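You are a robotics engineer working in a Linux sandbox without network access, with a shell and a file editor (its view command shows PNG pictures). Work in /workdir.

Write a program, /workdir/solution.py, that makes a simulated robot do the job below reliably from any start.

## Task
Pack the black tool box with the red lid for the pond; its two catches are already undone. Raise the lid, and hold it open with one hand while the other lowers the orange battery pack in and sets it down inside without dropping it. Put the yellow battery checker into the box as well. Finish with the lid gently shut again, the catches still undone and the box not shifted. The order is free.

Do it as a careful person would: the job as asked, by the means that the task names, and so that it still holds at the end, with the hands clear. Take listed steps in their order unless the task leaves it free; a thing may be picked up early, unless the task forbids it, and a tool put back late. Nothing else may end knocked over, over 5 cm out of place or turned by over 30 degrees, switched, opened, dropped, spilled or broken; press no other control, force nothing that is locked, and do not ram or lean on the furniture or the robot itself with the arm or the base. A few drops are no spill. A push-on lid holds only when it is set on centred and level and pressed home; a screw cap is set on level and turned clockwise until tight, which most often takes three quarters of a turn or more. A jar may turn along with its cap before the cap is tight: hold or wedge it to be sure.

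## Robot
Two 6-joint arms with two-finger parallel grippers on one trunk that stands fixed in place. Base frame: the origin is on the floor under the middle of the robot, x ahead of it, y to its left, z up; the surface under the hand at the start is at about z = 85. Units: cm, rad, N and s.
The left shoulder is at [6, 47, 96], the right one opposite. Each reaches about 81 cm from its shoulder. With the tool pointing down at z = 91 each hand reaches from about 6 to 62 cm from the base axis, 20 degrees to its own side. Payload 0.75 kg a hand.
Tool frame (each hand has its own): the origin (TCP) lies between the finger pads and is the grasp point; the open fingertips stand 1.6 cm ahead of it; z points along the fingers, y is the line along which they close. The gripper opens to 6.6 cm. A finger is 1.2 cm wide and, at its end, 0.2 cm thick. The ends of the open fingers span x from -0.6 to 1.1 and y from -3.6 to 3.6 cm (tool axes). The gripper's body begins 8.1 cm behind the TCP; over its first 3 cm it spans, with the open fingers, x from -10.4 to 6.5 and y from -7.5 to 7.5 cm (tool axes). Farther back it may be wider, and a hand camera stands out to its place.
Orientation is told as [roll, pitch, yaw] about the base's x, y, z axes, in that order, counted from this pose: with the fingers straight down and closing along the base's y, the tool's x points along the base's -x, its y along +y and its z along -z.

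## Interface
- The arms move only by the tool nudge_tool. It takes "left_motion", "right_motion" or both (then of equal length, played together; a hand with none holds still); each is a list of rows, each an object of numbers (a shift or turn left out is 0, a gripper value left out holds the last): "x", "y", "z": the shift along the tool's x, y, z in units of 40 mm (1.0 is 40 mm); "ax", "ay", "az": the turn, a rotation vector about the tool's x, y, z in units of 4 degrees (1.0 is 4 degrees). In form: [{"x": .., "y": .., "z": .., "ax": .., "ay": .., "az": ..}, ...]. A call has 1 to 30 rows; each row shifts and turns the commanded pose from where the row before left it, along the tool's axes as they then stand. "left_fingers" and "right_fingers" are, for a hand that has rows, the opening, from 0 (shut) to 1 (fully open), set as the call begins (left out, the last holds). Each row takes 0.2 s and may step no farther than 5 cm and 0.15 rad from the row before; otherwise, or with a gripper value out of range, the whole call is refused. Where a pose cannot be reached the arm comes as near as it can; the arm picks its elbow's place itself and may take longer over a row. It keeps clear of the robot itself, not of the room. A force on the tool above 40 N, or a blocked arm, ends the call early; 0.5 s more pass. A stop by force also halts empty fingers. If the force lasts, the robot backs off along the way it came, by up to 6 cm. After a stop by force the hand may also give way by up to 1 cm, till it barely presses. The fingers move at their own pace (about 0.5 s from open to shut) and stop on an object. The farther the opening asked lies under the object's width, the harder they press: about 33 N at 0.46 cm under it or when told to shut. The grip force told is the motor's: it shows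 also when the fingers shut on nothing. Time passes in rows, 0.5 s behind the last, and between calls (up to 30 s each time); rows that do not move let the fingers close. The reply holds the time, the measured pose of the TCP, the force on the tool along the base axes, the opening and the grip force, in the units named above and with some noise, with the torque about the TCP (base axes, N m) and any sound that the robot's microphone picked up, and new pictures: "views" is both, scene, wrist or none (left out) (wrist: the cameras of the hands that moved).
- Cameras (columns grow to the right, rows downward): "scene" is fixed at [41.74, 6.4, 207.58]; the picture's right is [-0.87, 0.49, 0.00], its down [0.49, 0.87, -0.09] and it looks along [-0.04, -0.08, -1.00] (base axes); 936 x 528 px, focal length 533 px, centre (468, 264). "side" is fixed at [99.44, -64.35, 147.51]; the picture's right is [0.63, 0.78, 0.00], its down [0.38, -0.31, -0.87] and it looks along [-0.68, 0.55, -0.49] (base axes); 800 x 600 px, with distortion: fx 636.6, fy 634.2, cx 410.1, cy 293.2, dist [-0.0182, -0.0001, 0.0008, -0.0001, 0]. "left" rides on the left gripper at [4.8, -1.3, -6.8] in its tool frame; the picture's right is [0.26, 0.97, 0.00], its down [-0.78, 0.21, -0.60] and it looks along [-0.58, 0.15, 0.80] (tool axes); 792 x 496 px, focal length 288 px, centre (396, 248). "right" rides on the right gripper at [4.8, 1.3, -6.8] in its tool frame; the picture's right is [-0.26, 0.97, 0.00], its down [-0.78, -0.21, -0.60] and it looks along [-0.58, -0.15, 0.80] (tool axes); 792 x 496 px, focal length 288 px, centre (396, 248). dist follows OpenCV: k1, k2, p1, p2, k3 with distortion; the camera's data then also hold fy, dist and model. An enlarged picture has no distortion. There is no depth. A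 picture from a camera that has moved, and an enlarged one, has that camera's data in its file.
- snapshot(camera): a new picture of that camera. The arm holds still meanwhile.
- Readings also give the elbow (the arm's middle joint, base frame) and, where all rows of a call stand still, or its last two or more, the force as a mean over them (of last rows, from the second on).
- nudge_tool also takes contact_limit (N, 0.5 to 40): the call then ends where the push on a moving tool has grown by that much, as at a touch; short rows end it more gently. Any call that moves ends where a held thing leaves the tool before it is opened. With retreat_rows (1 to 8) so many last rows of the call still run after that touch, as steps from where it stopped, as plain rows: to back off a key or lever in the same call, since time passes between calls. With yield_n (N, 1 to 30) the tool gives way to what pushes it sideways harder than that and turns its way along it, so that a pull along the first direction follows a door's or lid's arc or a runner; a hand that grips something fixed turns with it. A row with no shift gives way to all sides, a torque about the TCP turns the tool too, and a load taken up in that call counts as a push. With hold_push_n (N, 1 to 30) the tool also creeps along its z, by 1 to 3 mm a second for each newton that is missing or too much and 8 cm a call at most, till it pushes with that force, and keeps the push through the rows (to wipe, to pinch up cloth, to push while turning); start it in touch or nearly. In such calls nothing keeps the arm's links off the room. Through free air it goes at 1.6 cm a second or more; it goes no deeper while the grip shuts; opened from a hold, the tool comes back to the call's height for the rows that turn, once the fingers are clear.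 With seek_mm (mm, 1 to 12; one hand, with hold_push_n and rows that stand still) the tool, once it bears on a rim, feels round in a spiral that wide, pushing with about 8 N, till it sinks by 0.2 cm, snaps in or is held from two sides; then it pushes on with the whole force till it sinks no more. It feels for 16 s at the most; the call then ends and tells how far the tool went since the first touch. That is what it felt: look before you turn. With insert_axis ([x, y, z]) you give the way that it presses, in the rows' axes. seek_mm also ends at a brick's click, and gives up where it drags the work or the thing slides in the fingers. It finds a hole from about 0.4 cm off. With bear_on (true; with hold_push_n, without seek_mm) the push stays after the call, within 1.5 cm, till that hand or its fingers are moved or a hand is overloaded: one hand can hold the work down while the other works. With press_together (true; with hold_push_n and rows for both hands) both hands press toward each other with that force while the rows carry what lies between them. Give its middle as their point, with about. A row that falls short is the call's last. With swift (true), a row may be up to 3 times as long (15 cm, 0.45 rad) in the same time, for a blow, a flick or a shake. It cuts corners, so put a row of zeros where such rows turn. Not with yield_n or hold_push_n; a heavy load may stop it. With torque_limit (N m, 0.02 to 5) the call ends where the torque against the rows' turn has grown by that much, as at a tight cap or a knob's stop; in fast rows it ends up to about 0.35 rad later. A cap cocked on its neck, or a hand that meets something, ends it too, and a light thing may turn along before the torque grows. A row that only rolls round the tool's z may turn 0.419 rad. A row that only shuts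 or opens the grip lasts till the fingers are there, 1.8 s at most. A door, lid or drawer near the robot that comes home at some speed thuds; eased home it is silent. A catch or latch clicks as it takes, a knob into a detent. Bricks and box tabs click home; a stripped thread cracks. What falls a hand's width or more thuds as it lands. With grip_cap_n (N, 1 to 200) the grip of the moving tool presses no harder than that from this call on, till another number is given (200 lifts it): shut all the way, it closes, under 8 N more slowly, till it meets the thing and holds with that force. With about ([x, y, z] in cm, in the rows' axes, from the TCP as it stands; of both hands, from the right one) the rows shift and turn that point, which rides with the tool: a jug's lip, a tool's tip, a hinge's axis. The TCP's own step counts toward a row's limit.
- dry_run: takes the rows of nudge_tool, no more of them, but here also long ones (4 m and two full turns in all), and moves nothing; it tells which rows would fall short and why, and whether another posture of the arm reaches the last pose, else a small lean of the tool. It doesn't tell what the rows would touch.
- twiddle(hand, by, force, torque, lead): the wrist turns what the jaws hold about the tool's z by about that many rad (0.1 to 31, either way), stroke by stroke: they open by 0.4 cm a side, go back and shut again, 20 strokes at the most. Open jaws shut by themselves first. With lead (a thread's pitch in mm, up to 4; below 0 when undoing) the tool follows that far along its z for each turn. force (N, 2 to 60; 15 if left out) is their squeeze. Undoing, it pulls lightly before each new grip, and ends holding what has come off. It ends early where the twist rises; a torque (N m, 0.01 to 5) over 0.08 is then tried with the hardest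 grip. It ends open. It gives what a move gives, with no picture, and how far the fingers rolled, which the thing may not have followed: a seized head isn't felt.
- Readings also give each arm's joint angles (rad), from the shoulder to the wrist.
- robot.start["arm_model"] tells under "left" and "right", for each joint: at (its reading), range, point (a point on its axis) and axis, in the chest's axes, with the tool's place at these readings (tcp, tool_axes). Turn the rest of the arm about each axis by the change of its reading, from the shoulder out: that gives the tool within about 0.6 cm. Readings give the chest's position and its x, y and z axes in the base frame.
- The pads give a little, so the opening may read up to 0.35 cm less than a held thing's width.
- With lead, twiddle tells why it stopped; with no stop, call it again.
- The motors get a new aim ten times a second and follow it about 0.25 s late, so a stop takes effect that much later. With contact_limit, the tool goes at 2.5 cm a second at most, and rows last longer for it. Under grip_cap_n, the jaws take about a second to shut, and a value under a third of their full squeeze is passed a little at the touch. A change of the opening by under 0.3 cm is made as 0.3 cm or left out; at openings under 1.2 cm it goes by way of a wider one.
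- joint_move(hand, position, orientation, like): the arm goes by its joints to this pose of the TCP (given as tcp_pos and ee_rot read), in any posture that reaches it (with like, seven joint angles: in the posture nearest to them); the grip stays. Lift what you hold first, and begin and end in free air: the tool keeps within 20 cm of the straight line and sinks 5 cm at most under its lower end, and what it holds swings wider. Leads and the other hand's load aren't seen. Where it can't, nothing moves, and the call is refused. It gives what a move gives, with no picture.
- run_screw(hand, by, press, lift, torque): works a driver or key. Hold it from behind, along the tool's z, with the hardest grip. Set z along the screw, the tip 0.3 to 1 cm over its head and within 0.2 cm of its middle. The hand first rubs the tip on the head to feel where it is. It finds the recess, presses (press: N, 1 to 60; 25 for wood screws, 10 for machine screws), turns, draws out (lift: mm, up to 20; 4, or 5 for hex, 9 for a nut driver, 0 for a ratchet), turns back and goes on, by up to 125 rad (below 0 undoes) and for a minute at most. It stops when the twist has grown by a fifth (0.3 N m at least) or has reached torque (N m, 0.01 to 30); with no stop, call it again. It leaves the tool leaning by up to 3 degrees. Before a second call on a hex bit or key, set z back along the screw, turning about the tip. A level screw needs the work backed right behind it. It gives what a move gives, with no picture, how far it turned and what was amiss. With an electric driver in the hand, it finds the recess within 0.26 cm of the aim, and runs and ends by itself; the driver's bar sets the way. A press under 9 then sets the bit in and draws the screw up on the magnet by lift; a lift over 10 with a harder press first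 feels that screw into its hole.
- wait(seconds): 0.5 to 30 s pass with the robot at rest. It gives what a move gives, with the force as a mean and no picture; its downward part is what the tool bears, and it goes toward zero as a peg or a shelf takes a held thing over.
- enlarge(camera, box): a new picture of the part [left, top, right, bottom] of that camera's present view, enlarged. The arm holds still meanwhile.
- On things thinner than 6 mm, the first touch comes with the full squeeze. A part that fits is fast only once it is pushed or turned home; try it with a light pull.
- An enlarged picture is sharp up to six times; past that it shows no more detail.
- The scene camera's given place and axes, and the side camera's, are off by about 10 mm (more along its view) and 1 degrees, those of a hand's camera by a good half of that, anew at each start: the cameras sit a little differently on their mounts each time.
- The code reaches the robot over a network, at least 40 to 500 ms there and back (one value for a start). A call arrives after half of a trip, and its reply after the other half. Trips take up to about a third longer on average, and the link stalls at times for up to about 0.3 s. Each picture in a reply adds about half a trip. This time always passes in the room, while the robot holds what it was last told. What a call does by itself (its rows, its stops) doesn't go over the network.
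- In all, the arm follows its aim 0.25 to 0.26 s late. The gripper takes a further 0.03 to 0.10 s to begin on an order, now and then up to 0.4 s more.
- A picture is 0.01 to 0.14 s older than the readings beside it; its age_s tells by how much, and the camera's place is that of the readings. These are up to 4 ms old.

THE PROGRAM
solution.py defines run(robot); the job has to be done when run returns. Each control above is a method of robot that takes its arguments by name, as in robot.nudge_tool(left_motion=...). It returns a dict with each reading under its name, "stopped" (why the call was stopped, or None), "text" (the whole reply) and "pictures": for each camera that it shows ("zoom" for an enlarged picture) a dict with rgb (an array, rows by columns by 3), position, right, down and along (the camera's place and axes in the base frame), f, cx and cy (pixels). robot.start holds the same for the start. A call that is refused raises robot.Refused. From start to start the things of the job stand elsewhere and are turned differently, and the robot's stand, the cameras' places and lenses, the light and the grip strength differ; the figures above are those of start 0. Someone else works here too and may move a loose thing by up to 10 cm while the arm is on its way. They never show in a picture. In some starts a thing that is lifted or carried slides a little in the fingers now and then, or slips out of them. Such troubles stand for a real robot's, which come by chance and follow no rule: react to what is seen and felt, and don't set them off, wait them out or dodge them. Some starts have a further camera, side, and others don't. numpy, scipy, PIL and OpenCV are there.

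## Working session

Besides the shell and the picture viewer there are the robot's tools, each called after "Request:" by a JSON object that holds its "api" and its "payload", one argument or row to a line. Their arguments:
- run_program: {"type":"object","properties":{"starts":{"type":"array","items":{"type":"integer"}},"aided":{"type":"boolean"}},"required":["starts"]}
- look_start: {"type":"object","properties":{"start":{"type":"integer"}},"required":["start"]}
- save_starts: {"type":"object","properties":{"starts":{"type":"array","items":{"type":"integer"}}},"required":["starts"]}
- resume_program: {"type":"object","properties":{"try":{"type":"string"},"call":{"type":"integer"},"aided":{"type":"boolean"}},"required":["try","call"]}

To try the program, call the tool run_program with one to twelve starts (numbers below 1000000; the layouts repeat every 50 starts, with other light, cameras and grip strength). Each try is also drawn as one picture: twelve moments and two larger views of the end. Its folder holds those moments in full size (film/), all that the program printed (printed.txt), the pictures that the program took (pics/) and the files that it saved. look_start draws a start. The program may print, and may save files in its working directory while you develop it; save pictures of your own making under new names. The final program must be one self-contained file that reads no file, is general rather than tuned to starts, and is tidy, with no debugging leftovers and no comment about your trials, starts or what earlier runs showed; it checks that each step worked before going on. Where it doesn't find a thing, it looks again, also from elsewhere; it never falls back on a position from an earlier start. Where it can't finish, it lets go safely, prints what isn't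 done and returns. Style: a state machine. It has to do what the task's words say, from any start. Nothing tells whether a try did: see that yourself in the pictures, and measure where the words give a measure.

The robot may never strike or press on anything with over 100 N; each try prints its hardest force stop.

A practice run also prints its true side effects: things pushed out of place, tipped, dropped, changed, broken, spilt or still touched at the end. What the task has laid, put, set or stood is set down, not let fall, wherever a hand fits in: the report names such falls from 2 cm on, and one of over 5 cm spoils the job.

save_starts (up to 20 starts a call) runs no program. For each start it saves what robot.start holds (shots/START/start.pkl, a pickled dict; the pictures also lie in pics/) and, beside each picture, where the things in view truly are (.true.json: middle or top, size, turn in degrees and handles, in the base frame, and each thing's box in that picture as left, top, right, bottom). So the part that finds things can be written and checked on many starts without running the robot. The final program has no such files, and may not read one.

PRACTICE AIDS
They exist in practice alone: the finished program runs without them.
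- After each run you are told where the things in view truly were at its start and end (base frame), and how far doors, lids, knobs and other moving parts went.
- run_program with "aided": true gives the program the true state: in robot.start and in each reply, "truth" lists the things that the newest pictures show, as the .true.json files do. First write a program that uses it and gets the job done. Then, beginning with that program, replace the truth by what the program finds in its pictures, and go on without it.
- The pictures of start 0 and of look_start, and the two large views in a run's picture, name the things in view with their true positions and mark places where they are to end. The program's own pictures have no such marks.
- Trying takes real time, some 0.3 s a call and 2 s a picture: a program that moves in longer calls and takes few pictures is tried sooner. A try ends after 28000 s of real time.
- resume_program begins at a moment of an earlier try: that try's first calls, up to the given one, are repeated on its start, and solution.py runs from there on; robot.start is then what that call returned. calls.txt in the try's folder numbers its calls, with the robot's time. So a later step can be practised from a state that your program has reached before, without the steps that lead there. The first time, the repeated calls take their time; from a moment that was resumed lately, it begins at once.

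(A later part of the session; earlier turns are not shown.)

```bash
cd /workdir/dev; cat p6_plan.py debug.py
```

```text
# ---------------------------------------------------------------- planning

CLUTTER_TOP = BENCH_Z + 13.5


def outside(a, b):
    """Signed distance from a prism, given the signed distances from its side and from its ends."""
    return np.hypot(np.maximum(a, 0), np.maximum(b, 0)) + np.minimum(np.maximum(a, b), 0)


def block_distance(p, block):
    d = np.abs(p - block.mean(0)) - (block[1] - block[0]) / 2
    return outside(outside(d[..., 0], d[..., 1]), d[..., 2])


def tub_distance(p, block, plate):
    """Distance from the four walls of a block and from its plate at the height plate."""
    d = np.abs(p - block.mean(0)) - (block[1] - block[0]) / 2
    ring = outside(d[..., 0], d[..., 1])
    walls = outside(np.abs(ring + WALL / 2) - WALL / 2, d[..., 2])
    return walls if plate is None else np.minimum(walls, outside(ring, np.abs(p[..., 2] - plate) - WALL / 2))


def ball_gaps(centres, radii, others, other_radii):
    """For each ball, the gap to the nearest of the others."""
    square = (centres ** 2).sum(-1)[..., None] - 2 * centres @ others.T + (others ** 2).sum(-1)
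    return (np.sqrt(np.maximum(square, 0)) - other_radii).min(-1) - radii


class Room:
    """What an arm keeps clear of: the box with its lid at an angle, and balls over other things."""

    def __init__(self, box, angle, balls=(), clutter=None):
        self.box, self.angle, self.balls, self.clutter = box, angle, list(balls), clutter

    def body_gaps(self, centres, radii):
        p = apply(inv(self.box), centres)
        p[..., 1] = np.abs(p[..., 1])
        return np.minimum(tub_distance(p, BODY, None), block_distance(p, CATCHES[1])) - radii

    def lid_gaps(self, centres, radii):
        p = apply(inv(self.box @ lid_swing(self.angle)), centres)
        return np.minimum.reduce([tub_distance(p, LID, LID_TOP - WALL / 2), block_distance(p, LID_FRONT),
                                  block_distance(p, HANDLE)]) - radii

    def gaps(self, centres, radii):
        gaps = np.minimum(self.body_gaps(centres, radii), self.lid_gaps(centres, radii))
        for others in self.balls:
            gaps = np.minimum(gaps, ball_gaps(centres, radii, *others))
        return gaps

    def bench_gaps(self, centres, radii):
        """Gaps to the bench and to whatever else stands on it."""
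        gaps = centres[..., 2] - BENCH_Z
        if self.clutter is not None:
            gaps = np.minimum(gaps, outside(self.clutter(centres), centres[..., 2] - CLUTTER_TOP))
        return gaps - radii


def optimise(score, low, high, first=1500, rounds=14, seeds=(), batch=240):
    """A good point of a score that takes many points at once, and its score."""
    rng = np.random.default_rng(0)
    low, high = np.array(low, float), np.array(high, float)
    xs = np.vstack([rng.uniform(low, high, (first, len(low))), *seeds])
    values = score(xs)
    for k in range(rounds):
        keep = np.argsort(-values)[:max(2, int(30 * 0.75 ** k))]
        xs, values = xs[keep], values[keep]
        shape = (len(xs), batch // len(xs), len(low))
        steps = 0.15 * 0.82 ** k * (high - low) * rng.normal(size=shape) * (rng.random(shape) < 0.5)
        steps[:, 0] = 0
        trials = np.clip(xs[:, None] + steps, low, high)
        results = score(trials.reshape(-1, len(low))).reshape(shape[:2])
        xs, values = trials[np.arange(len(xs)), results.argmax(1)], results.max(1)
    return xs[values.argmax()], values.max()


ANGLES = np.radians(np.arange(0, 106, 5))
STANDOFF = 5.0


def lid_grips():
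    """Ways to pinch the lid: what is pinched, its thickness, the opening to come with, the tool's pose."""
    def tip_at(r, point):
        return [frame(r @ rot(2, flip), point) @ shift(x=-0.3, z=-TIP) for flip in (0, np.pi)]

    for lean in np.radians(np.arange(-60, 61, 10)):
        for cock in np.radians([-30, -22, -11, 0, 11, 22, 30]):
            r = rot(1, cock) @ pointing(np.pi / 2, np.pi / 2 - lean)
            middle = np.array([0, -3.5 * np.sin(lean), BAR[:, 2].mean()])
            for pose in tip_at(r, middle + (1.2 - 0.55 * abs(cock)) * r[:, 2]):
                yield "bar", 1.74, 5.0 - 2.2 * abs(cock), pose
    for swivel in np.radians([-42, -30, -15, 0, 15, 30, 42]):
        tips = [HALF_DEPTH + 0.3 + 0.5 * abs(np.sin(swivel)), 1.9 * np.sin(swivel), LIP[:, 2].mean()]
        for pose in tip_at(pointing(np.pi + swivel, 0, np.pi / 2), tips):
            yield "lip", 0.9, 3.6, pose
    for end in (-1, 1):
        for x in (-2.0, 1.0, 4.0):
            for dip in np.radians([-35, -50, -65, -80]):
                for pose in tip_at(pointing(np.pi, dip), [x, end * (HALF_LENGTH - WALL / 2), RIM + 2.8]):
                    yield "side", WALL, 4.0, pose
        for swivel in np.radians([0, 15, 30, 45]):
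            tips = [HALF_DEPTH - WALL / 2, end * (16.2 - 2.6 * np.tan(swivel)), RIM + 2.6]
            for pose in tip_at(pointing(-end * np.pi / 2, swivel - np.pi / 2), tips):
                yield "front", WALL, 4.0, pose


class Hold:
    """One arm's pinch on the lid. At each of ANGLES: the arm's angles q, whether it can be there (ok),
    whether it can also come and go there (door), and how near its limits it is (strain)."""

    def __init__(self, hand, kin, box, bend, part, thickness, opening, grip):
        self.hand, self.bend, self.part = hand, bend, part
        self.thickness, self.opening, self.grip = thickness, opening, grip
        q = kin.inverse(box @ lid_swing(ANGLES) @ grip @ shift(z=-np.array([0, STANDOFF]))[:, None], bend)
        self.q, slack, self.worth = q[0], kin.slack(q), 0
        if slack[0].max() < 0:
            return
        self.centres, self.radii = hand_balls(kin, q, opening)
        room = Room(box, ANGLES)
        gaps = np.minimum(room.body_gaps(self.centres, self.radii), room.bench_gaps(self.centres, self.radii))
        gaps[..., :FINGERS_FROM] = np.minimum(gaps, room.lid_gaps(self.centres, self.radii) + 0.8)[..., :FINGERS_FROM]
        if part == "lip":
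            gaps[..., FINGERS_FROM:] += 4.0
        gaps, pace = gaps.min(-1), np.abs(np.gradient(self.q, axis=0)).max(-1)
        fine = (slack > 0) & (gaps > 1.2) & (pace < 0.3)
        self.ok, self.door = fine[0], fine.all(0) & (np.abs(q[0] - q[1]).max(-1) < 0.9)
        cock = abs(grip[2, 1]) if part == "bar" else 0
        self.strain = (np.clip(1 - slack[0] / 0.15, 0, 1) + np.clip(1 - (gaps[0] - 1.2) / 1.5, 0, 1)
                       + np.clip(pace / 0.15 - 1, 0, 1) + 1.5 * cock + 0.4 * (bend < 0))
        first = np.cumsum(np.diff(self.ok, prepend=False))
        for stretch in np.unique(first[self.door]):
            within = first == stretch
            self.worth = max(self.worth, (1 - 0.15 * self.strain)[within].sum() + 8 * (self.door & within)[0])


class LidWays:
    """The ways to move the lid, as a graph. A state is a hold at one of ANGLES, or the lid
    with no hand on it: shut, or lying wide open."""

    GRASP_COST = {"bar": 1.0, "lip": 1.2, "side": 1.0, "front": 1.2}

    def __init__(self, arms, box):
        groups = {}
        for hand, arm in arms.items():
            for hold in (Hold(hand, arm.kin, box, bend, *grip) for grip in lid_grips() for bend in (1, -1)):
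                if hold.worth:
                    groups.setdefault((hand, hold.part, hold.grip[1, 3] > 0), []).append(hold)
        self.holds = [hold for group in groups.values() for hold in sorted(group, key=lambda h: -h.worth)[:6]]
        n = len(ANGLES)
        self.shut, self.wide = n * len(self.holds), n * len(self.holds) + 1
        self.edges = []
        for i, a in enumerate(self.holds):
            for k in np.flatnonzero(a.ok[1:] & a.ok[:-1]):
                self.edges.append((i * n + k, i * n + k + 1, 0.01 + 0.03 * a.strain[k:k + 2].sum()))
            if a.door[0]:
                self.edges.append((self.shut, i * n, self.GRASP_COST[a.part] / 2 + 0.2 * a.strain[0]))
            if a.door[-1]:
                self.edges.append((self.wide, i * n + n - 1, 3 + self.GRASP_COST[a.part] / 2 + 0.2 * a.strain[-1]))
            for j, b in enumerate(self.holds[:i]):
                for k in np.flatnonzero((a.door & b.door)[:-1]) if a.hand != b.hand else ():
                    gap = ball_gaps(a.centres[:, k], a.radii, b.centres[:, k].reshape(-1, 3), np.tile(b.radii, 2)).min()
                    if gap > 2:
                        cost = (self.GRASP_COST[a.part] + self.GRASP_COST[b.part]) / 2
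                        self.edges.append((i * n + k, j * n + k, cost + 0.3 * (a.strain[k] + b.strain[k]) + 2 / gap))

    def parts(self, state):
        """A state's hold and the number of its angle."""
        if state >= self.shut:
            return None, 0 if state == self.shut else len(ANGLES) - 1
        return self.holds[state // len(ANGLES)], state % len(ANGLES)

    def state_near(self, hold, q):
        """The state of a hold whose arm stands at the angles q."""
        return self.holds.index(hold) * len(ANGLES) + np.where(hold.ok, np.abs(hold.q - q).sum(1), np.inf).argmin()

    def costs_from(self, state, busy=None):
        """The cost of getting to each state, and each one's forerunner, with the hand busy left out."""
        edges = [e for e in self.edges if not any(s < self.shut and self.parts(s)[0].hand == busy for s in e[:2])]
        a, b, cost = np.array(edges).reshape(-1, 3).T
        graph = csr_matrix((cost, (a.astype(int), b.astype(int))), (self.wide + 1,) * 2)
        return dijkstra(graph, False, state, return_predecessors=True)

    def least_raised(self):
        """The state with the lid just off the box that is easiest to get to."""
        return self.costs_from(self.shut)[0][2:self.shut:len(ANGLES)].argmin() * len(ANGLES) + 2

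    def way(self, start, goal, busy=None):
        costs, before = self.costs_from(goal, busy)
        if not np.isfinite(costs[start]):
            raise Trouble("no way to move the lid")
        states = [start]
        while states[-1] != goal:
            states.append(before[states[-1]])
        return states


def grasp_on(size, tilt):
    """The tool's pose in a block's frame, closing across its y, tilted about that line."""
    tilt = np.asarray(tilt, float)
    tips = max(0.7, size[2] / 2 - 0.5) + 0.5 * np.abs(np.sin(tilt))
    return shift(z=tips) @ frame(pointing(0 * tilt, np.pi / 2 - tilt)) @ shift(x=-0.3, z=-TIP)


def sliding(x, z, turn):
    """A move of the tool against what it holds, within the plane of the pads."""
    return shift(z=TIP - 0.5) @ frame(rot(1, turn), [x, 0, z + 0.5 - TIP])


def cover_balls(size):
    """Balls that cover a block which stands on its frame's origin."""
    counts = np.ceil(np.array(size) / 3.05).astype(int)
    cell = size / counts
    centres = (np.indices(counts).reshape(3, -1).T + 0.5) * cell - [size[0] / 2, size[1] / 2, 0]
    return centres, np.full(len(centres), 0.42 * np.linalg.norm(cell))


TILTS = np.linspace(-0.7, 0.7, 15)


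def plan_stow(kin, room, size, tilts=TILTS, worth=9.0, slide=np.eye(4)):
    """A way down into the box for a block: the tool's poses from the floor up, the grasp's tilt, the gap on the way.
    worth tells how well the block can be picked up at each of the tilts, slide how it has moved in the fingers."""
    load, load_radii = cover_balls(size)
    rise = np.array([0, 2.5, 5, 7.5, 10, 12.5, 15.5])
    early, late = np.clip((rise - 1) / 6.5, 0, 1), np.clip((rise - 7.5) / 8, 0, 1)

    def way(xs):
        x, y, yaw, lean = (xs[:, k, None] + early * xs[:, k + 4, None] + late * xs[:, k + 8, None] for k in range(4))
        poses = room.box @ frame(rot(2, yaw) @ rot(1, xs[:, 3, None] - lean), np.stack([x, y, FLOOR + rise + 0 * x], -1))
        return poses, kin.inverse(poses @ grasp_on(size, xs[:, 3, None]) @ slide)

    def score(xs):
        poses, q = way(xs)
        value = np.minimum(2.5 + 20 * kin.slack(q).min(-1), 10 - 12 * np.abs(np.diff(q, axis=1)).max((1, 2)))
        value = np.minimum(value, np.interp(xs[:, 3], tilts, worth + 0 * tilts) + 0.5)
        near = value > np.sort(value)[-min(len(xs), 400)] - 1e-9
        centres, radii = hand_balls(kin, q[near], min(FULL_OPENING, size[1] + 2.0))
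        gaps = np.minimum(room.gaps(centres, radii).min(-1), room.gaps(apply(poses[near], load), load_radii).min(-1) + 0.5)
        low = centres[:, 0, :FINGERS_FROM, 2] - radii[:FINGERS_FROM] - BENCH_Z - FLOOR
        value[near] = np.minimum(value[near], np.minimum(gaps.min(-1), low.min(-1) + 0.5))
        value -= 0.01 * np.linalg.norm(poses[:, 0, :3, 3] - kin.shoulder, axis=1) - 0.5
        return np.where(near, value, value - 20) - 0.02 * np.abs(xs[:, 4:] * [1, 1, 8, 8, 0.5, 0.5, 4, 4]).sum(1)

    best, value = optimise(score, [-6, -16, -3.3, tilts[0], -4, -4, -0.4, -0.3, -10, -10, -0.5, -0.5],
                           [6, 16, 3.3, tilts[-1], 4, 4, 0.4, 0.3, 10, 10, 0.5, 0.5])
    return kin.forward(way(best[None])[1][0]), best[3], value


def plan_route(kin, room, start, goal, width, load=None, margin=4.0):
    """Joint angles that lead from start to goal well clear of the room; near the ends less will do."""
    s = np.linspace(0, 1, 29)[:, None]
    bumps = np.sin(np.pi * s * [1, 2, 3]) / [1, 1.6, 3]

    def way(xs):
        return start + s * (goal - start) + bumps @ xs.reshape(-1, 3, 6)

    def gaps_at(q):
        centres, radii = hand_balls(kin, q, width)
        tool = kin.forward(q)
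        if load is not None:
            centres, radii = np.concatenate([centres, apply(tool, load[0])], -2), np.concatenate([radii, load[1]])
        own = np.linalg.norm(centres - kin.shoulder + [0, 0, 4], axis=-1) - radii - 8
        low = room.bench_gaps(centres, radii) + 1.5
        own[..., len(PALM):FINGERS_FROM] = low[..., FINGERS_FROM - 4:FINGERS_FROM] = np.inf
        return np.stack([np.minimum(room.gaps(centres, radii), own).min(-1), low.min(-1)], -1), tool[..., :3, 3]

    end_gaps, end_places = gaps_at(np.array([start, goal]))
    least_slack = min(0, kin.slack(start), kin.slack(goal)) - 0.02

    def lack(xs):
        q = way(xs)
        gaps, places = gaps_at(q)
        steps = np.linalg.norm(np.diff(places, axis=1), axis=-1) + 8 * np.abs(np.diff(q, axis=1)).max(-1)
        gone = np.concatenate([np.zeros((len(xs), 1)), np.cumsum(steps, 1)], 1)[..., None]
        wanted = np.minimum(margin, np.minimum(end_gaps[0] + 0.12 * gone, end_gaps[1] + 0.12 * (gone[:, -1:] - gone)) - 0.3)
        short = np.maximum((wanted - gaps).max(-1), 30 * (least_slack - kin.slack(q))).clip(0)
        return short.max(1), short.mean(1), gone[:, -1, 0], gaps[..., 0].min(1)

    def score(xs):
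        worst, mean, length, _ = lack(xs)
        return -worst - mean - 0.01 * length

    best = np.zeros(18)
    if lack(best[None])[0][0] > 0:
        reach = np.tile([0.6, 0.8, 0.8, 1.0, 0.8, 0.8], 3)
        seeds = np.random.default_rng(0).normal(size=(150, 18)) * reach * np.repeat([0.4, 0.1, 0.0], 6)
        best, _ = optimise(score, -reach, reach, 30, 9, [seeds], 100)
    worst, _, _, least = lack(best[None])
    if end_gaps[1, 0] < -1 or (worst[0] > 0.5 and least[0] < min(1.5, end_gaps[:, 0].min() - 0.5)):
        raise Trouble("no clear way for the arm")
    return way(best)[0]


def plan_looks(arm, room, point, near, far, count):
    """Postures, unlike each other, from which the hand's camera sees a point well."""
    rng = np.random.default_rng(0)
    n = 3000
    ray = np.column_stack([rng.uniform(-0.35, 0.35, n), rng.uniform(-0.55, -0.35, n), np.ones(n)])
    seen = apply(arm.mount, ray / np.linalg.norm(ray, axis=1)[:, None] * rng.uniform(near, far, (n, 1)))
    r = pointing(rng.uniform(-np.pi, np.pi, n), rng.uniform(0.3, np.pi / 2, n), rng.uniform(-np.pi, np.pi, n))
    q = arm.kin.inverse(frame(r, point - (r @ seen[..., None])[..., 0]))
    q = q[(arm.kin.slack(q) > 0.1) & (np.abs(q[:, 3]) < 1.6) & (np.abs(q[:, 5]) < 2.3)]
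    centres, radii = hand_balls(arm.kin, q, FULL_OPENING)
    q = q[np.minimum(room.gaps(centres, radii), room.bench_gaps(centres, radii) + 10 * (radii > 4.4)).min(-1) > 7]
    chosen = []
    while len(q) and len(chosen) < count:
        unlike = np.min([np.linalg.norm(q - c, axis=1) for c in chosen], 0) if chosen else -np.abs(q - arm.q).max(1)
        chosen.append(q[unlike.argmax()])
    return chosen


# The tool at a grasp, just short of it, and where it first looks from.
BACK = shift(z=np.array([0, -6.0, -12.0]))


def lifting(tool):
    """The two poses by which the tool takes a thing up from this one."""
    return [shift(z=2.5) @ tool, shift(z=3.0) @ tool @ shift(z=-5.5)]


def plan_picks(kin, room, pose, size, tilts=TILTS, rolls=np.radians([0, -8, 8, -16, 16])):
    """For each tilt, the best pose of the tool to grasp a block with, and its gap."""
    turns = frame(rot(2, np.array([0, np.pi]))[:, None] @ rot(0, rolls)).reshape(-1, 4, 4)
    middle = shift(z=size[2] / 2)
    turns = middle @ turns @ inv(middle)
    tools = pose @ turns @ grasp_on(size, tilts)[:, None]
    q = kin.inverse(np.concatenate([tools @ BACK[:, None, None], lifting(tools)]))
    centres, radii = hand_balls(kin, q, FULL_OPENING)
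    low = centres[0, ..., :FINGERS_FROM, 2] - radii[:FINGERS_FROM] - BENCH_Z
    gaps = room.gaps(centres, radii)
    if pose[2, 3] > BENCH_Z + RIM:
        gaps[..., FINGERS_FROM:] += 2.5
    value = np.minimum.reduce([gaps.min((0, 3)), low.min(-1) + 1.0, 2.5 + 20 * kin.slack(q).min(0),
                               10 - 10 * 0.6 * np.abs(q - q[0]).max((0, 3))]).clip(max=3.5)
    value += 0.1 * (room.bench_gaps(centres, radii)[..., :len(PALM)].min((0, 3)).clip(-6, 2) - 2)
    value -= 3 * np.abs(np.tile(rolls, 2))
    return tools[np.arange(len(tilts)), value.argmax(1)], value.max(1)


def plan_pass(giver, taker, room, size, tilts, worth, taker_tilt):
    """A place on the shut lid where one arm can set a block down and the other can take it up:
    the giver's pose there and the tilt of its grasp."""
    best = (0.0,)
    for x, y in [(x, y) for x in (-6, -3, 0, 3, 6) for y in (-16, -14.5, -12, -6, 0, 6, 12, 14.5, 16)]:
        for yaw in np.arange(12) * np.pi / 12:
            pose = room.box @ frame(rot(2, yaw), [x, y, LID_TOP])
            foot = apply(inv(room.box) @ pose, corners(standing_block(size)))
            centres, radii = cover_balls(size + [0, 3, 0])
            if ((np.abs(foot[:, :2]) > [HALF_DEPTH - 1, HALF_LENGTH - 1]).any()
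                    or (block_distance(apply(inv(room.box) @ pose, centres), HANDLE) - radii).min() < 1):
                continue
            taking = plan_picks(taker, room, pose, size, np.array([taker_tilt]), np.zeros(1))[1][0]
            if taking < 0:
                continue
            tools, giving = plan_picks(giver, room, pose, size, tilts, np.zeros(1))
            value = np.minimum(np.minimum(giving, worth), taking) + 0.1 * (giving + worth + taking) - 0.3 * np.abs(tilts)
            best = max(best, (value.max(), tools[value.argmax()], tilts[value.argmax()]), key=lambda b: b[0])
    if len(best) == 1:
        raise Trouble("no place on the lid that both arms reach")
    return best[1:]

# ---- development wrapper
import pickle, time, traceback
np.set_printoptions(suppress=True,precision=2,linewidth=190)
LOG=open('log.txt','w'); DATA=[]; VIEWS=[]
def log(*a): print(*a,file=LOG,flush=True)
class Spy:
    def __init__(s,robot):
        s.r=robot; s.start=robot.start; s.Refused=robot.Refused; s.T={}; s.n=0; s.pics=0; s.note(robot.start); s.first=dict(s.T)
    def note(s,r):
        for t in r.get('truth',[]):
            o=s.T.get(t['name'])
            if o and t['name'] in NAMES.values() and t['foot_top_z'][0]<85.2 and o['foot_top_z'][0]<85.2 and np.linalg.norm(np.subtract(o['centre'],t['centre']))>.35: log('   MOVED',s.n,t['name'],o['centre'],o['yaw'],'->',t['centre'],t['yaw'])
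            s.T[t['name']]=t
        s.pics+=len(r.get('pictures') or {})
        if r.get('stopped'): log('   STOP',s.n,r['stopped'])
        for l in r.get('text','').split('\n'):
            if 'heard' in l: log('   HEARD',s.n,l)
    def __getattr__(s,k):
        def f(**kw):
            r=getattr(s.r,k)(**kw); s.n+=1; s.note(r); return r
        return f
    def tr(s):
        if 'tool box lid' not in s.T: return ''
        b=s.box(s.T); b0=s.box(s.first)
        return f"[lid {s.T['tool box lid']['now']} shift {b[:2]-b0[:2]} {np.degrees(wrap(b[2]-b0[2])):.1f}]"
    @staticmethod
    def box(T):
        L=T['tool box lid']; p=np.array(L['pivot']); ax=L['axis']; a=np.arctan2(ax[1],ax[0])+np.pi/2
        return np.array([p[0]+10.55*np.cos(a),p[1]+10.55*np.sin(a),a])
NAMES={'pack':'radio battery pack','checker':'battery checker'}
def traced(cls,name,info=lambda *a,**k:''):
    f=getattr(cls,name)
    def g(self,*a,**k):
        try: r=f(self,*a,**k)
        except Exception as e:
            log(f'#{SPY.n} {name} RAISES',e); raise
        t=info(self,r,*a,**k)
        if t is not None: log(f'#{SPY.n} {name}',t,SPY.tr())
        return r
    g.__name__=name
    setattr(cls,name,g)
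def bel(j):
    b=j.belief; d=b['box']-b['origin']
    return f"bel lid {np.degrees(b['lid'][0]):.1f} shift {d[:2]} {np.degrees(d[2]):.1f}"
def hs(h): return f"{h.hand[0]}{'+-'[h.bend<0]}{h.part}"
def th(t): 
    x=SPY.T.get(NAMES[t.name]); return f"{t.name} bel {t.belief[t.name][:2]} {np.degrees(t.belief[t.name][2]):.0f} "+(f"true {x['centre']} {x['yaw']} tilt {x['tilt']} foot {x['foot_top_z'][0]}" if x else '')
_obs=Belief.observe
def observe(self,view,image,edges,pose_of,*a,**k):
    g=pose_of(); f=_obs(self,view,image,edges,pose_of,*a,**k)
    log(f'      fit {SPY.n}',f.good,f.count,round(f.share,2),np.degrees(f.x[:3]).round(1),f.x[3:].round(1))
    FITS.append((SPY.n,view.rgb.astype(np.uint8),view.free.copy(),view.f,view.centre,g,f.pose,view.project(apply(f.pose,edges(inv(f.pose)[:3,3])[0])),f.good,edges is lid_edges))
    return f
FITS=[]; KEEP=True
Belief.observe=observe
_follow=Arm.follow
def follow(self,path,*a,**k):
    q0=self.readings.copy(); cmd=np.asarray(path)-self.error()+self.lead
    try: _follow(self,path,*a,**k)
    finally: DATA.append((SPY.n,self.hand,q0,cmd,self.readings.copy(),None,self.load is not None))
Arm.follow=follow
traced(Job,'survey',lambda j,r:f"box {j.belief['box']} "+(f"true {Spy.box(SPY.T)}" if SPY.T else '')+' off '+' '.join(str(np.degrees(a.error()).round(1)) for a in j.arms.values()))
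traced(Job,'choose',lambda j,r:f"{r.__name__} "+(f"{j.thing.name} {j.placer.hand} {hs(j.ways.parts(j.goal)[0])} {j.ways.parts(j.goal)[1]*5}" if r.__name__ in ('open','fetch','pass_over') else ''))
traced(Workplace,'pinch',lambda j,r,h:f"{hs(h)} w {j.arms[h.hand].width} err {untwist(inv(j.belief.place('lid')@h.grip)@j.arms[h.hand].pose)[3:]}")
traced(Workplace,'unpinch',lambda j,r,h:hs(h)+' '+bel(j))
traced(Workplace,'turn_lid',lambda j,r,h,a:f"{hs(h)} {np.degrees(a):.0f} w {j.arms[h.hand].width} {bel(j)}")
traced(Workplace,'pick',lambda j,r,a,t,tilt:f"{r} {a.hand} tilt {np.degrees(tilt):.0f} w {a.width} {th(t)}")
traced(Thing,'leave',lambda t,r:f"z {ZL[-1]:.2f} {th(t)}")
traced(Workplace,'see_thing',lambda j,r,t,v:f"{r} h{t.size[2]} L{t.level} {th(t)}")
traced(Workplace,'see_load',lambda j,r,t:f"{j.belief[t.name][:2]} {np.degrees(j.belief[t.name][2]):.0f} true tilt {SPY.T.get(NAMES[t.name],{}).get('tilt')}")
traced(Job,'setback',lambda j,r,w,s:f"{w} -> {r.__name__}")
traced(Job,'recover',lambda j,r:f"{r.__name__} state {j.lid_state} {bel(j)}")
traced(Job,'shut',lambda j,r:bel(j))
ZL=[]
_leave=Thing.leave
def leave(t):
    ZL.append((t.carrier.pose@inv(t.grasp))[2,3]); _leave(t)
Thing.leave=leave
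_stow=plan_stow
def plan_stow(*a,**k):
    r=_stow(*a,**k); log('      stow plan',round(np.degrees(a[1].angle)),'tilt',round(np.degrees(r[1])),'gap',round(r[2],2),(inv(a[1].box)@r[0][0])[:2,3]); return r
def run(robot):
    global SPY
    SPY=Spy(robot); t0=time.time()
    try: Job(SPY).run()
    except Exception: log(traceback.format_exc()[-900:]); print('FAILED')
    log('calls',SPY.n,'pics',SPY.pics,'real',round(time.time()-t0),'cpu',round(time.process_time()))
    pickle.dump(DATA,open('data.pkl','wb'))
    if KEEP: pickle.dump(FITS,open('fits.pkl','wb'))
    for k,(n,rgb,free,f,c,g,p,uv,good,_) in enumerate(FITS):
        im=rgb[:,:,::-1].copy(); im[free==0,0]=140
        for u in uv:
            if abs(u).max()<5000: cv2.circle(im,(int(u[0]*16),int(u[1]*16)),20,(0,255,0) if good else (255,0,255),-1,cv2.LINE_AA,4)
        cv2.putText(im,str(n),(4,24),0,.8,(0,255,255),2); cv2.imwrite(f'fit_{n:03d}_{k:02d}.jpg',im)
```

```bash
cd /workdir/dev; cat p3_vision.py; ls ../runs
```

```text
# ---------------------------------------------------------------- seeing

class View:
    """A picture with its camera; free marks the pixels that the hand's own fingers don't cover."""

    def __init__(self, picture):
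        self.rgb = picture["rgb"].astype(np.float32)
        self.f, self.centre = picture["f"], np.array([picture["cx"], picture["cy"]]) - 0.5
        u, _, v = np.linalg.svd(np.column_stack([picture["right"], picture["down"], picture["along"]]))
        self.pose = frame(u @ v, picture["position"])
        self.free = np.ones(self.rgb.shape[:2], np.uint8)

    def project(self, points):
        """Pixels of points given in the camera's frame."""
        return self.centre + self.f * points[..., :2] / np.maximum(points[..., 2:], 0.2)

    def project_edges(self, pose, points, normals):
        """Pixels of a model's edge points, the normals' directions there, and which lie before the camera."""
        seen = apply(pose, points)
        pixels = self.project(seen)
        out = self.project(apply(pose, points + 0.01 * normals)) - pixels
        return pixels, out / (np.linalg.norm(out, axis=-1, keepdims=True) + 1e-12), seen[..., 2] > 2

    def on_level(self, pixels, z, pose):
        """Where the rays through pixels meet the level z when the camera has this pose."""
        rays = np.column_stack([(np.atleast_2d(pixels) - self.centre) / self.f,
                                np.ones(np.size(pixels) // 2)]) @ pose[:3, :3].T
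        return pose[:3, 3] + rays * ((z - pose[2, 3]) / np.minimum(rays[:, 2:], -1e-3))

    def sample(self, image, pixels, order=1):
        return map_coordinates(image, [pixels[..., 1], pixels[..., 0]], order=order, cval=0)

    def outline(self, points):
        return cv2.convexHull(np.clip(self.project(points), -2e4, 2e4).round().astype(np.int32))

    def cover(self, points):
        """Mark the convex body with these corners (camera frame) as in the way."""
        cv2.fillConvexPoly(self.free, self.outline(points), 0)

    def cover_rays(self, blocked):
        """Mark the pixels as in the way for whose rays (unit vectors, camera frame) blocked is true."""
        height, width = self.free.shape
        pixels = np.indices((height // 3, width // 3))[::-1].reshape(2, -1).T * 3 + 1
        rays = np.column_stack([(pixels - self.centre) / self.f, np.ones(len(pixels))])
        hit = blocked(rays / np.linalg.norm(rays, axis=1, keepdims=True)).reshape(height // 3, -1)
        self.free = self.free & ~cv2.resize(hit.astype(np.uint8), (width, height), interpolation=cv2.INTER_NEAREST)

    def cover_balls(self, centres, radii):
        tangents = np.sqrt(np.maximum((centres ** 2).sum(1) - radii ** 2, 0))
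        self.cover_rays(lambda rays: (rays @ centres.T > tangents).any(1))

    def cover_block(self, pose, block):
        self.cover_rays(lambda rays: np.isfinite(ray_hits(block, inv(pose)[:3, 3], rays @ pose[:3, :3])))

    def smooth(self, sigma=0.8):
        return cv2.GaussianBlur(self.rgb, (0, 0), sigma).transpose(2, 0, 1)


def redness(view):
    r, g, b = view.smooth()
    return np.minimum(r - 2 * g + b, 1.5 * (r - b)) / (r + g + b + 90)


def corners(block):
    return np.array([[x, y, z] for x in block[:, 0] for y in block[:, 1] for z in block[:, 2]])


def ray_hits(block, eye, rays):
    """The part of each ray's length at which it enters the block, or infinity."""
    t = (block[:, None] - eye) / np.where(np.abs(rays) < 1e-9, 1e-9, rays)
    near, far = t.min(0).max(1), t.max(0).min(1)
    return np.where((near < far) & (near > 0), near, np.inf)


def block_outline(block, radius, eye, step, flat_foot=False):
    """Points on the outline of a rounded block as seen from eye, and the outward normals there."""
    points, normals = [np.zeros((0, 3))], [np.zeros((0, 3))]
    for axis, (a, b) in enumerate([(1, 2), (0, 2), (0, 1)]):
        low, high = block[0, axis] + radius + 0.1, block[1, axis] - radius - 0.1
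        along = np.linspace(low, high, max(3, int((high - low) / step)))
        for i, j in ((0, 0), (0, 1), (1, 0), (1, 1)):
            r = 0.05 if flat_foot and b == 2 and j == 0 else radius
            core, n = np.zeros(3), np.zeros(3)
            core[a], core[b] = block[i, a] + r * (1 - 2 * i), block[j, b] + r * (1 - 2 * j)
            n[a], n[b] = eye[b] - core[b], core[a] - eye[a]
            n *= np.sign(n[a] * (2 * i - 1)) / np.linalg.norm(n)
            if n[b] * (2 * j - 1) > 0:
                points.append(core + r * n + along[:, None] * np.eye(3)[axis])
                normals.append(np.tile(n, (len(along), 1)))
    return np.vstack(points), np.vstack(normals)


# Block, rounding, sampling step, whether it is red.
LID_PARTS = [(LID, 0.65, 0.8, True), (LIP, 0.2, 0.3, True), (BAR, 0.3, 0.5, False)] + [
    (post, 0.15, 0.3, False) for post in POSTS]


def lid_edges(eye):
    """Borders of the lid's red as seen from eye (lid frame): points, and normals that lead out of the red."""
    blocks = [part[0] for part in LID_PARTS] + KEEPERS
    colours = np.array([part[3] for part in LID_PARTS] + [2, 2])
    fine = np.clip(np.linalg.norm(np.maximum(np.abs(eye - LID.mean(0)) - (LID[1] - LID[0]) / 2, 0)) / 20, 0.45, 1)
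    points, normals = [], []
    for k, (block, radius, step, red) in enumerate(LID_PARTS):
        p, n = block_outline(block, radius, eye, fine * step, flat_foot=k == 0)
        others = [i for i in range(len(blocks)) if i != k]
        beside = np.array([ray_hits(blocks[i], eye, p + 0.25 * n - eye) for i in others])
        before = np.array([ray_hits(blocks[i], eye, p - 0.15 * n - eye) for i in others]).min(0)
        backdrop = np.where(np.isfinite(beside.min(0)), colours[others][beside.argmin(0)], 0)
        seen = (backdrop == (not red)) & (before > 1 - 0.4 / np.linalg.norm(p - eye, axis=1))
        points.append(p[seen])
        normals.append(n[seen] * (1 if red else -1))
    return np.vstack(points), np.vstack(normals)


def find_steps(view, image, pixels, directions, reach, least):
    """Along each direction, the place near the pixel where the image falls most steeply."""
    s = np.linspace(-reach, reach, 2 * int(min(2 * reach, 30)) + 1)
    track = pixels[:, None] + s[:, None] * directions[:, None]
    wide = max(1.5, s[1] - s[0]) * directions[:, None]
    fall = view.sample(image, track - wide) - view.sample(image, track + wide)
    free = np.minimum(view.sample(view.free, track - wide, 0), view.sample(view.free, track + wide, 0))
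    score = fall * free * (1 - 0.4 * (s / reach) ** 2)
    rows, k = np.arange(len(pixels)), np.clip(score.argmax(1), 1, len(s) - 2)
    left, mid, right = fall[rows, k - 1], fall[rows, k], fall[rows, k + 1]
    fine = np.clip((left - right) / np.minimum(2 * (left - 2 * mid + right), -1e-6), -0.5, 0.5)
    found = (score[rows, k] > least) & (mid >= np.maximum(left, right) - 0.1 * least)
    return s[k] + fine * (s[1] - s[0]), found, free[:, len(s) // 2] > 0


class Fit:
    """Fits a model's edges to a picture, near the pose guess (camera frame). x is the twist from
    there, with the covariance prior before and cov after; share is the part of the edges that agree."""

    def __init__(self, view, image, edges, guess, prior, x, reaches, least):
        weights = np.linalg.inv(prior)
        self.x, self.cov, self.count, self.share = np.array(x, float), prior, 0, 0.0
        for reach in reaches:
            pose = guess @ twist(self.x)
            points, normals = edges(inv(pose)[:3, 3])
            pixels, out, ahead = view.project_edges(pose, points, normals)
            offset, found, free = find_steps(view, image, pixels, out, reach, least)
            found &= free & ahead
            if found.sum() < 8:
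                self.count, self.share = 0, 0.0
                break
            slope = np.stack([((view.project(apply(guess @ twist(self.x + d), points)) - pixels) * out).sum(1)[found]
                              for d in 1e-4 * np.eye(6)], 1) / 1e-4
            offset, step = offset[found], np.zeros(6)
            noise = 0.5 + 0.12 * reach
            for scale in (4, 3, 2, 1.5, 1, 1):
                trust = (1 + ((offset - slope @ step) / (scale * noise)) ** 2) ** -1.5 / (6 * noise ** 2)
                self.cov = np.linalg.inv((slope.T * trust) @ slope + weights)
                step = self.cov @ ((slope.T * trust) @ offset - weights @ self.x)
            self.x += step
            self.count = int((np.abs(offset - slope @ step) < 2.5 * noise).sum())
            self.share = self.count / (free & ahead).sum()
        self.pose = guess @ twist(self.x)


def search(view, image, edges, guess, prior, least, tries=500):
    """The best fit, begun from the poses among many likely ones that show most contrast along the edges."""
    points, normals = edges(inv(guess)[:3, 3])
    xs = np.random.default_rng(0).multivariate_normal(np.zeros(6), 1.5 * prior, tries, method="eigh")
    xs[0] = 0
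    poses = guess @ frame(Rotation.from_rotvec(xs[:, :3]).as_matrix(), xs[:, 3:])
    pixels, out, ahead = view.project_edges(poses, points, normals)
    if not ahead[0].any():
        return Fit(view, image, edges, guess, prior, xs[0], [3], least)
    scatter = np.median(np.abs(((pixels - pixels[0]) * out[0]).sum(-1))[:, ahead[0]])
    wide = float(np.clip(0.8 * scatter, 3, 16))
    soft = cv2.GaussianBlur(image, (0, 0), wide / 2)
    fall = view.sample(soft, pixels - wide * out) - view.sample(soft, pixels + wide * out)
    free = view.sample(view.free, pixels - wide * out, 0) * view.sample(view.free, pixels + wide * out, 0)
    score = (np.tanh(fall / (3 * least)) * free * ahead).sum(1)
    reaches = [max(3.0, k * wide) for k in (1.8, 1.2, 0.8, 0.5, 0.3)] + [3.0]
    fits = [Fit(view, image, edges, guess, prior, xs[k], reaches, least) for k in [0, *np.argsort(-score)[:3]]]
    return max(fits, key=lambda f: f.count - 0.5 * f.x @ np.linalg.solve(prior, f.x))


# A finger's outline as its hand's camera sees it: two ends of each edge, and roughly its outer side.
FINGER_EDGES = [([0.8, 0.21, 1.59], [1.58, 1.64, -2.04], [1, 1, 0.6], 22),
                ([-0.18, -0.02, 1.59], [-1.51, 0.34, -2.25], [-1, -1, 0.3], 22),
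                ([0.7, -0.01, 1.65], [-0.15, -0.02, 1.61], [0, -0.3, 1], 8)]


def finger_edges(width):
    def edges(eye):
        points, normals = [], []
        for mirror in ([1, 1, 1], [1, -1, 1]):
            for a, b, side, count in FINGER_EDGES:
                p = (np.linspace(a, b, count + 1)[1:] + [0, width / 2, 0]) * mirror
                n = np.cross(p[-1] - p[0], p - eye)
                n *= (np.sign(n @ np.multiply(side, mirror)) / np.linalg.norm(n, axis=1))[:, None]
                points.append(p)
                normals.append(n)
        return np.vstack(points), np.vstack(normals)
    return edges


def finger_hulls(width, margin=0.15):
    """Corners of two convex bodies that hold the fingers."""
    levels = [(1.65 + margin, -0.3, 0.85, 0.0, 0.25), (-3.9, -2.2, 2.2, 0.3, 2.5), (-6.5, -2.2, 2.7, 0.3, 2.7)]
    one = np.array([[x, y + width / 2, z] for z, x0, x1, y0, y1 in levels
                    for x in (x0 - margin, x1 + margin) for y in (y0 - margin, y1 + margin)])
    return one, one * [1, -1, 1]


def darkness(view):
    return -np.sqrt(view.smooth().mean(0) + 10)



def tints(view):
    """The logarithms of red over green and of green over blue."""
    r, g, b = view.smooth() + 14
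    return np.log(r / g), np.log(g / b)


def orangeness(view):
    u, v = tints(view)
    return np.minimum.reduce([u + v, 6 * u - 1.9 * v, 5 * v - 1.6 * u])


def yellowness(view):
    u, v = tints(view)
    return 2 * (v - 1.3 * np.abs(u)) + 0.2


def blobs(mask, close, thinnest):
    """The convex outlines and the areas of a mask's patches, with gaps closed, holes filled and thin parts cut off."""
    def contours(m):
        return cv2.findContours(m, cv2.RETR_EXTERNAL, cv2.CHAIN_APPROX_SIMPLE)[0]

    mask = cv2.morphologyEx(mask.astype(np.uint8), cv2.MORPH_CLOSE, np.ones((close, close), np.uint8))
    cv2.drawContours(mask, contours(mask), -1, 1, -1)
    mask = cv2.morphologyEx(mask, cv2.MORPH_OPEN, cv2.getStructuringElement(cv2.MORPH_ELLIPSE, (thinnest, thinnest)))
    return [(cv2.convexHull(c)[:, 0].astype(float), cv2.contourArea(c)) for c in contours(mask) if cv2.contourArea(c) > 15]


def find_boxes(view, camera):
    """Places and turns of the red patches that match the shut lid, the best first. They may be turned end for end."""
    red, found = redness(view), []
    thinnest = 2 * int(3 * view.f / (camera[2, 3] - BENCH_Z - LID_TOP)) + 1
    for level in (0.03, 0.05, 0.08, 0.12, 0.17):
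        for hull, area in blobs(red > level, 5, min(thinnest, 41)):
            outline = view.on_level(hull, BENCH_Z + LID_TOP - 2, camera)[:, :2].astype(np.float32)
            middle, sides, turn = cv2.minAreaRect(outline)
            error = (abs(max(sides) - 2 * HALF_LENGTH - 0.6) + abs(min(sides) - 2 * HALF_DEPTH - 1.5)
                     + 10 * (1 - area / cv2.contourArea(hull.astype(np.float32))))
            if error < 8:
                found.append((error, [*middle, np.radians(turn + 90 * (sides[0] > sides[1]))]))
    return [place for _, place in sorted(found)]


def standing_block(size):
    return span(-size[0] / 2, size[0] / 2, -size[1] / 2, size[1] / 2, 0, size[2])


def block_edges(size):
    return lambda eye: block_outline(standing_block(size), 0.45, eye, 0.25)


def match_block(view, camera, hull, size, z):
    """How well a block that stands at the height z can fill a patch's outline (0 to 1), and its place and turn."""
    shape, cells = corners(standing_block(size - 0.25)), np.indices((64, 64))[::-1].transpose(1, 2, 0)
    pitch = 2.5 * np.ptp(hull, axis=0).max() / 64
    corner = (hull.min(0) + hull.max(0)) / 2 - 32 * pitch
    visible = view.sample(view.free, corner + pitch * cells, 0) > 0

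    def fill(pixels):
        outline = cv2.convexHull(np.clip(16 * (pixels - corner) / pitch, -2e4, 2e4).round().astype(np.int32))
        return cv2.fillConvexPoly(np.zeros((64, 64), np.uint8), outline, 1, shift=4) > 0

    def middle(mask):
        return view.on_level(corner + pitch * cells[mask].mean(0), z + size[2] / 2, camera)[0]

    patch, best = fill(hull) & visible, (0.0, None)
    for yaw in np.arange(18 * patch.any()) * np.pi / 18:
        place = middle(patch)
        for _ in range(4):
            whole = fill(view.project(apply(inv(camera) @ frame(rot(2, yaw), [*place[:2], z]), shape)))
            mask = whole & visible
            if not mask.any():
                break
            match = (mask & patch).sum() / ((mask | patch).sum() + 0.3 * (whole & ~visible).sum())
            best = max(best, (match, [*place[:2], yaw]), key=lambda b: b[0])
            place += middle(patch) - middle(mask)
    return best


def frontness(view, pose):
    """How much more the catches stand out at the box's front than at its back; pose is the box's, in the camera's frame."""
    x, y = np.meshgrid(np.linspace(12.2, 15.2, 6), [-0.8, 0, 0.8])
    patch = np.column_stack([x.ravel(), y.ravel(), 9.4 - 0.33 * (x.ravel() - 10.5)])
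    u, v = tints(view)
    colours, eye, signs = [3 * u, 3 * v, np.log(view.smooth().mean(0) + 20)], inv(pose)[:3, 3], []
    for face in (1, -1):
        contrasts = []
        for end in (-11.2, 11.2):
            points = (patch * [face, 1, 1] + np.outer([end, end - 4.5, end + 4.5], [0, 1, 0])[:, None]).reshape(-1, 3)
            pixels = view.project(apply(pose, points))
            hidden = ray_hits(span(-10.7, 10.7, -20, 20, 0, LID_TOP), eye, points - eye) < 1
            seen = ((view.sample(view.free, pixels, 0) > 0) & ~hidden).reshape(3, -1).all(0)
            if seen.sum() >= 6:
                means = np.array([view.sample(c, pixels).reshape(3, -1)[:, seen].mean(1) for c in colours]).T
                contrasts.append(min(0.8, np.linalg.norm(means[1:] - means[0], axis=1).min()))
        signs.append(sum(c - 0.2 for c in contrasts))
    return signs[0] - signs[1]


def clutter_map(view, camera, known):
    """A function that tells how far points are, seen from above, from all that isn't bare bench
    or one of the known bodies (their corners, base frame)."""
    u, v = tints(view)
    wood = (u > 0.02) & (u < 0.4) & (v > 0.06) & (u < 2.2 * v) & (view.smooth().mean(0) > 45)
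    wood = (wood | (view.smooth()[:2].min(0) > 225)).astype(np.uint8)
    for body in known:
        cv2.fillConvexPoly(wood, view.outline(apply(inv(camera), body)), 1)
    size = np.array([120, 200])
    origin = np.array([-20, -100])
    cells = np.indices(size).transpose(1, 2, 0) + origin
    pixels = view.project(apply(inv(camera), np.dstack([cells, np.full(size, BENCH_Z)])))
    bare = cv2.morphologyEx(cv2.medianBlur(view.sample(wood, pixels, 0), 3), cv2.MORPH_CLOSE, np.ones((3, 3), np.uint8))
    distance = cv2.distanceTransform(bare, cv2.DIST_L2, 5) - 0.5

    def clutter(points):
        cell = np.clip(np.rint(points[..., :2] - origin).astype(int), 0, size - 1)
        return distance[cell[..., 0], cell[..., 1]]
    return clutter
003_start0
004_start10
005_start0
005_start10
006_start0
007_start10
008_start0
008_start10
009_start0
009_start10
010_start0
010_start25
010_start9
011_start17
011_start18
011_start2
011_start9
```

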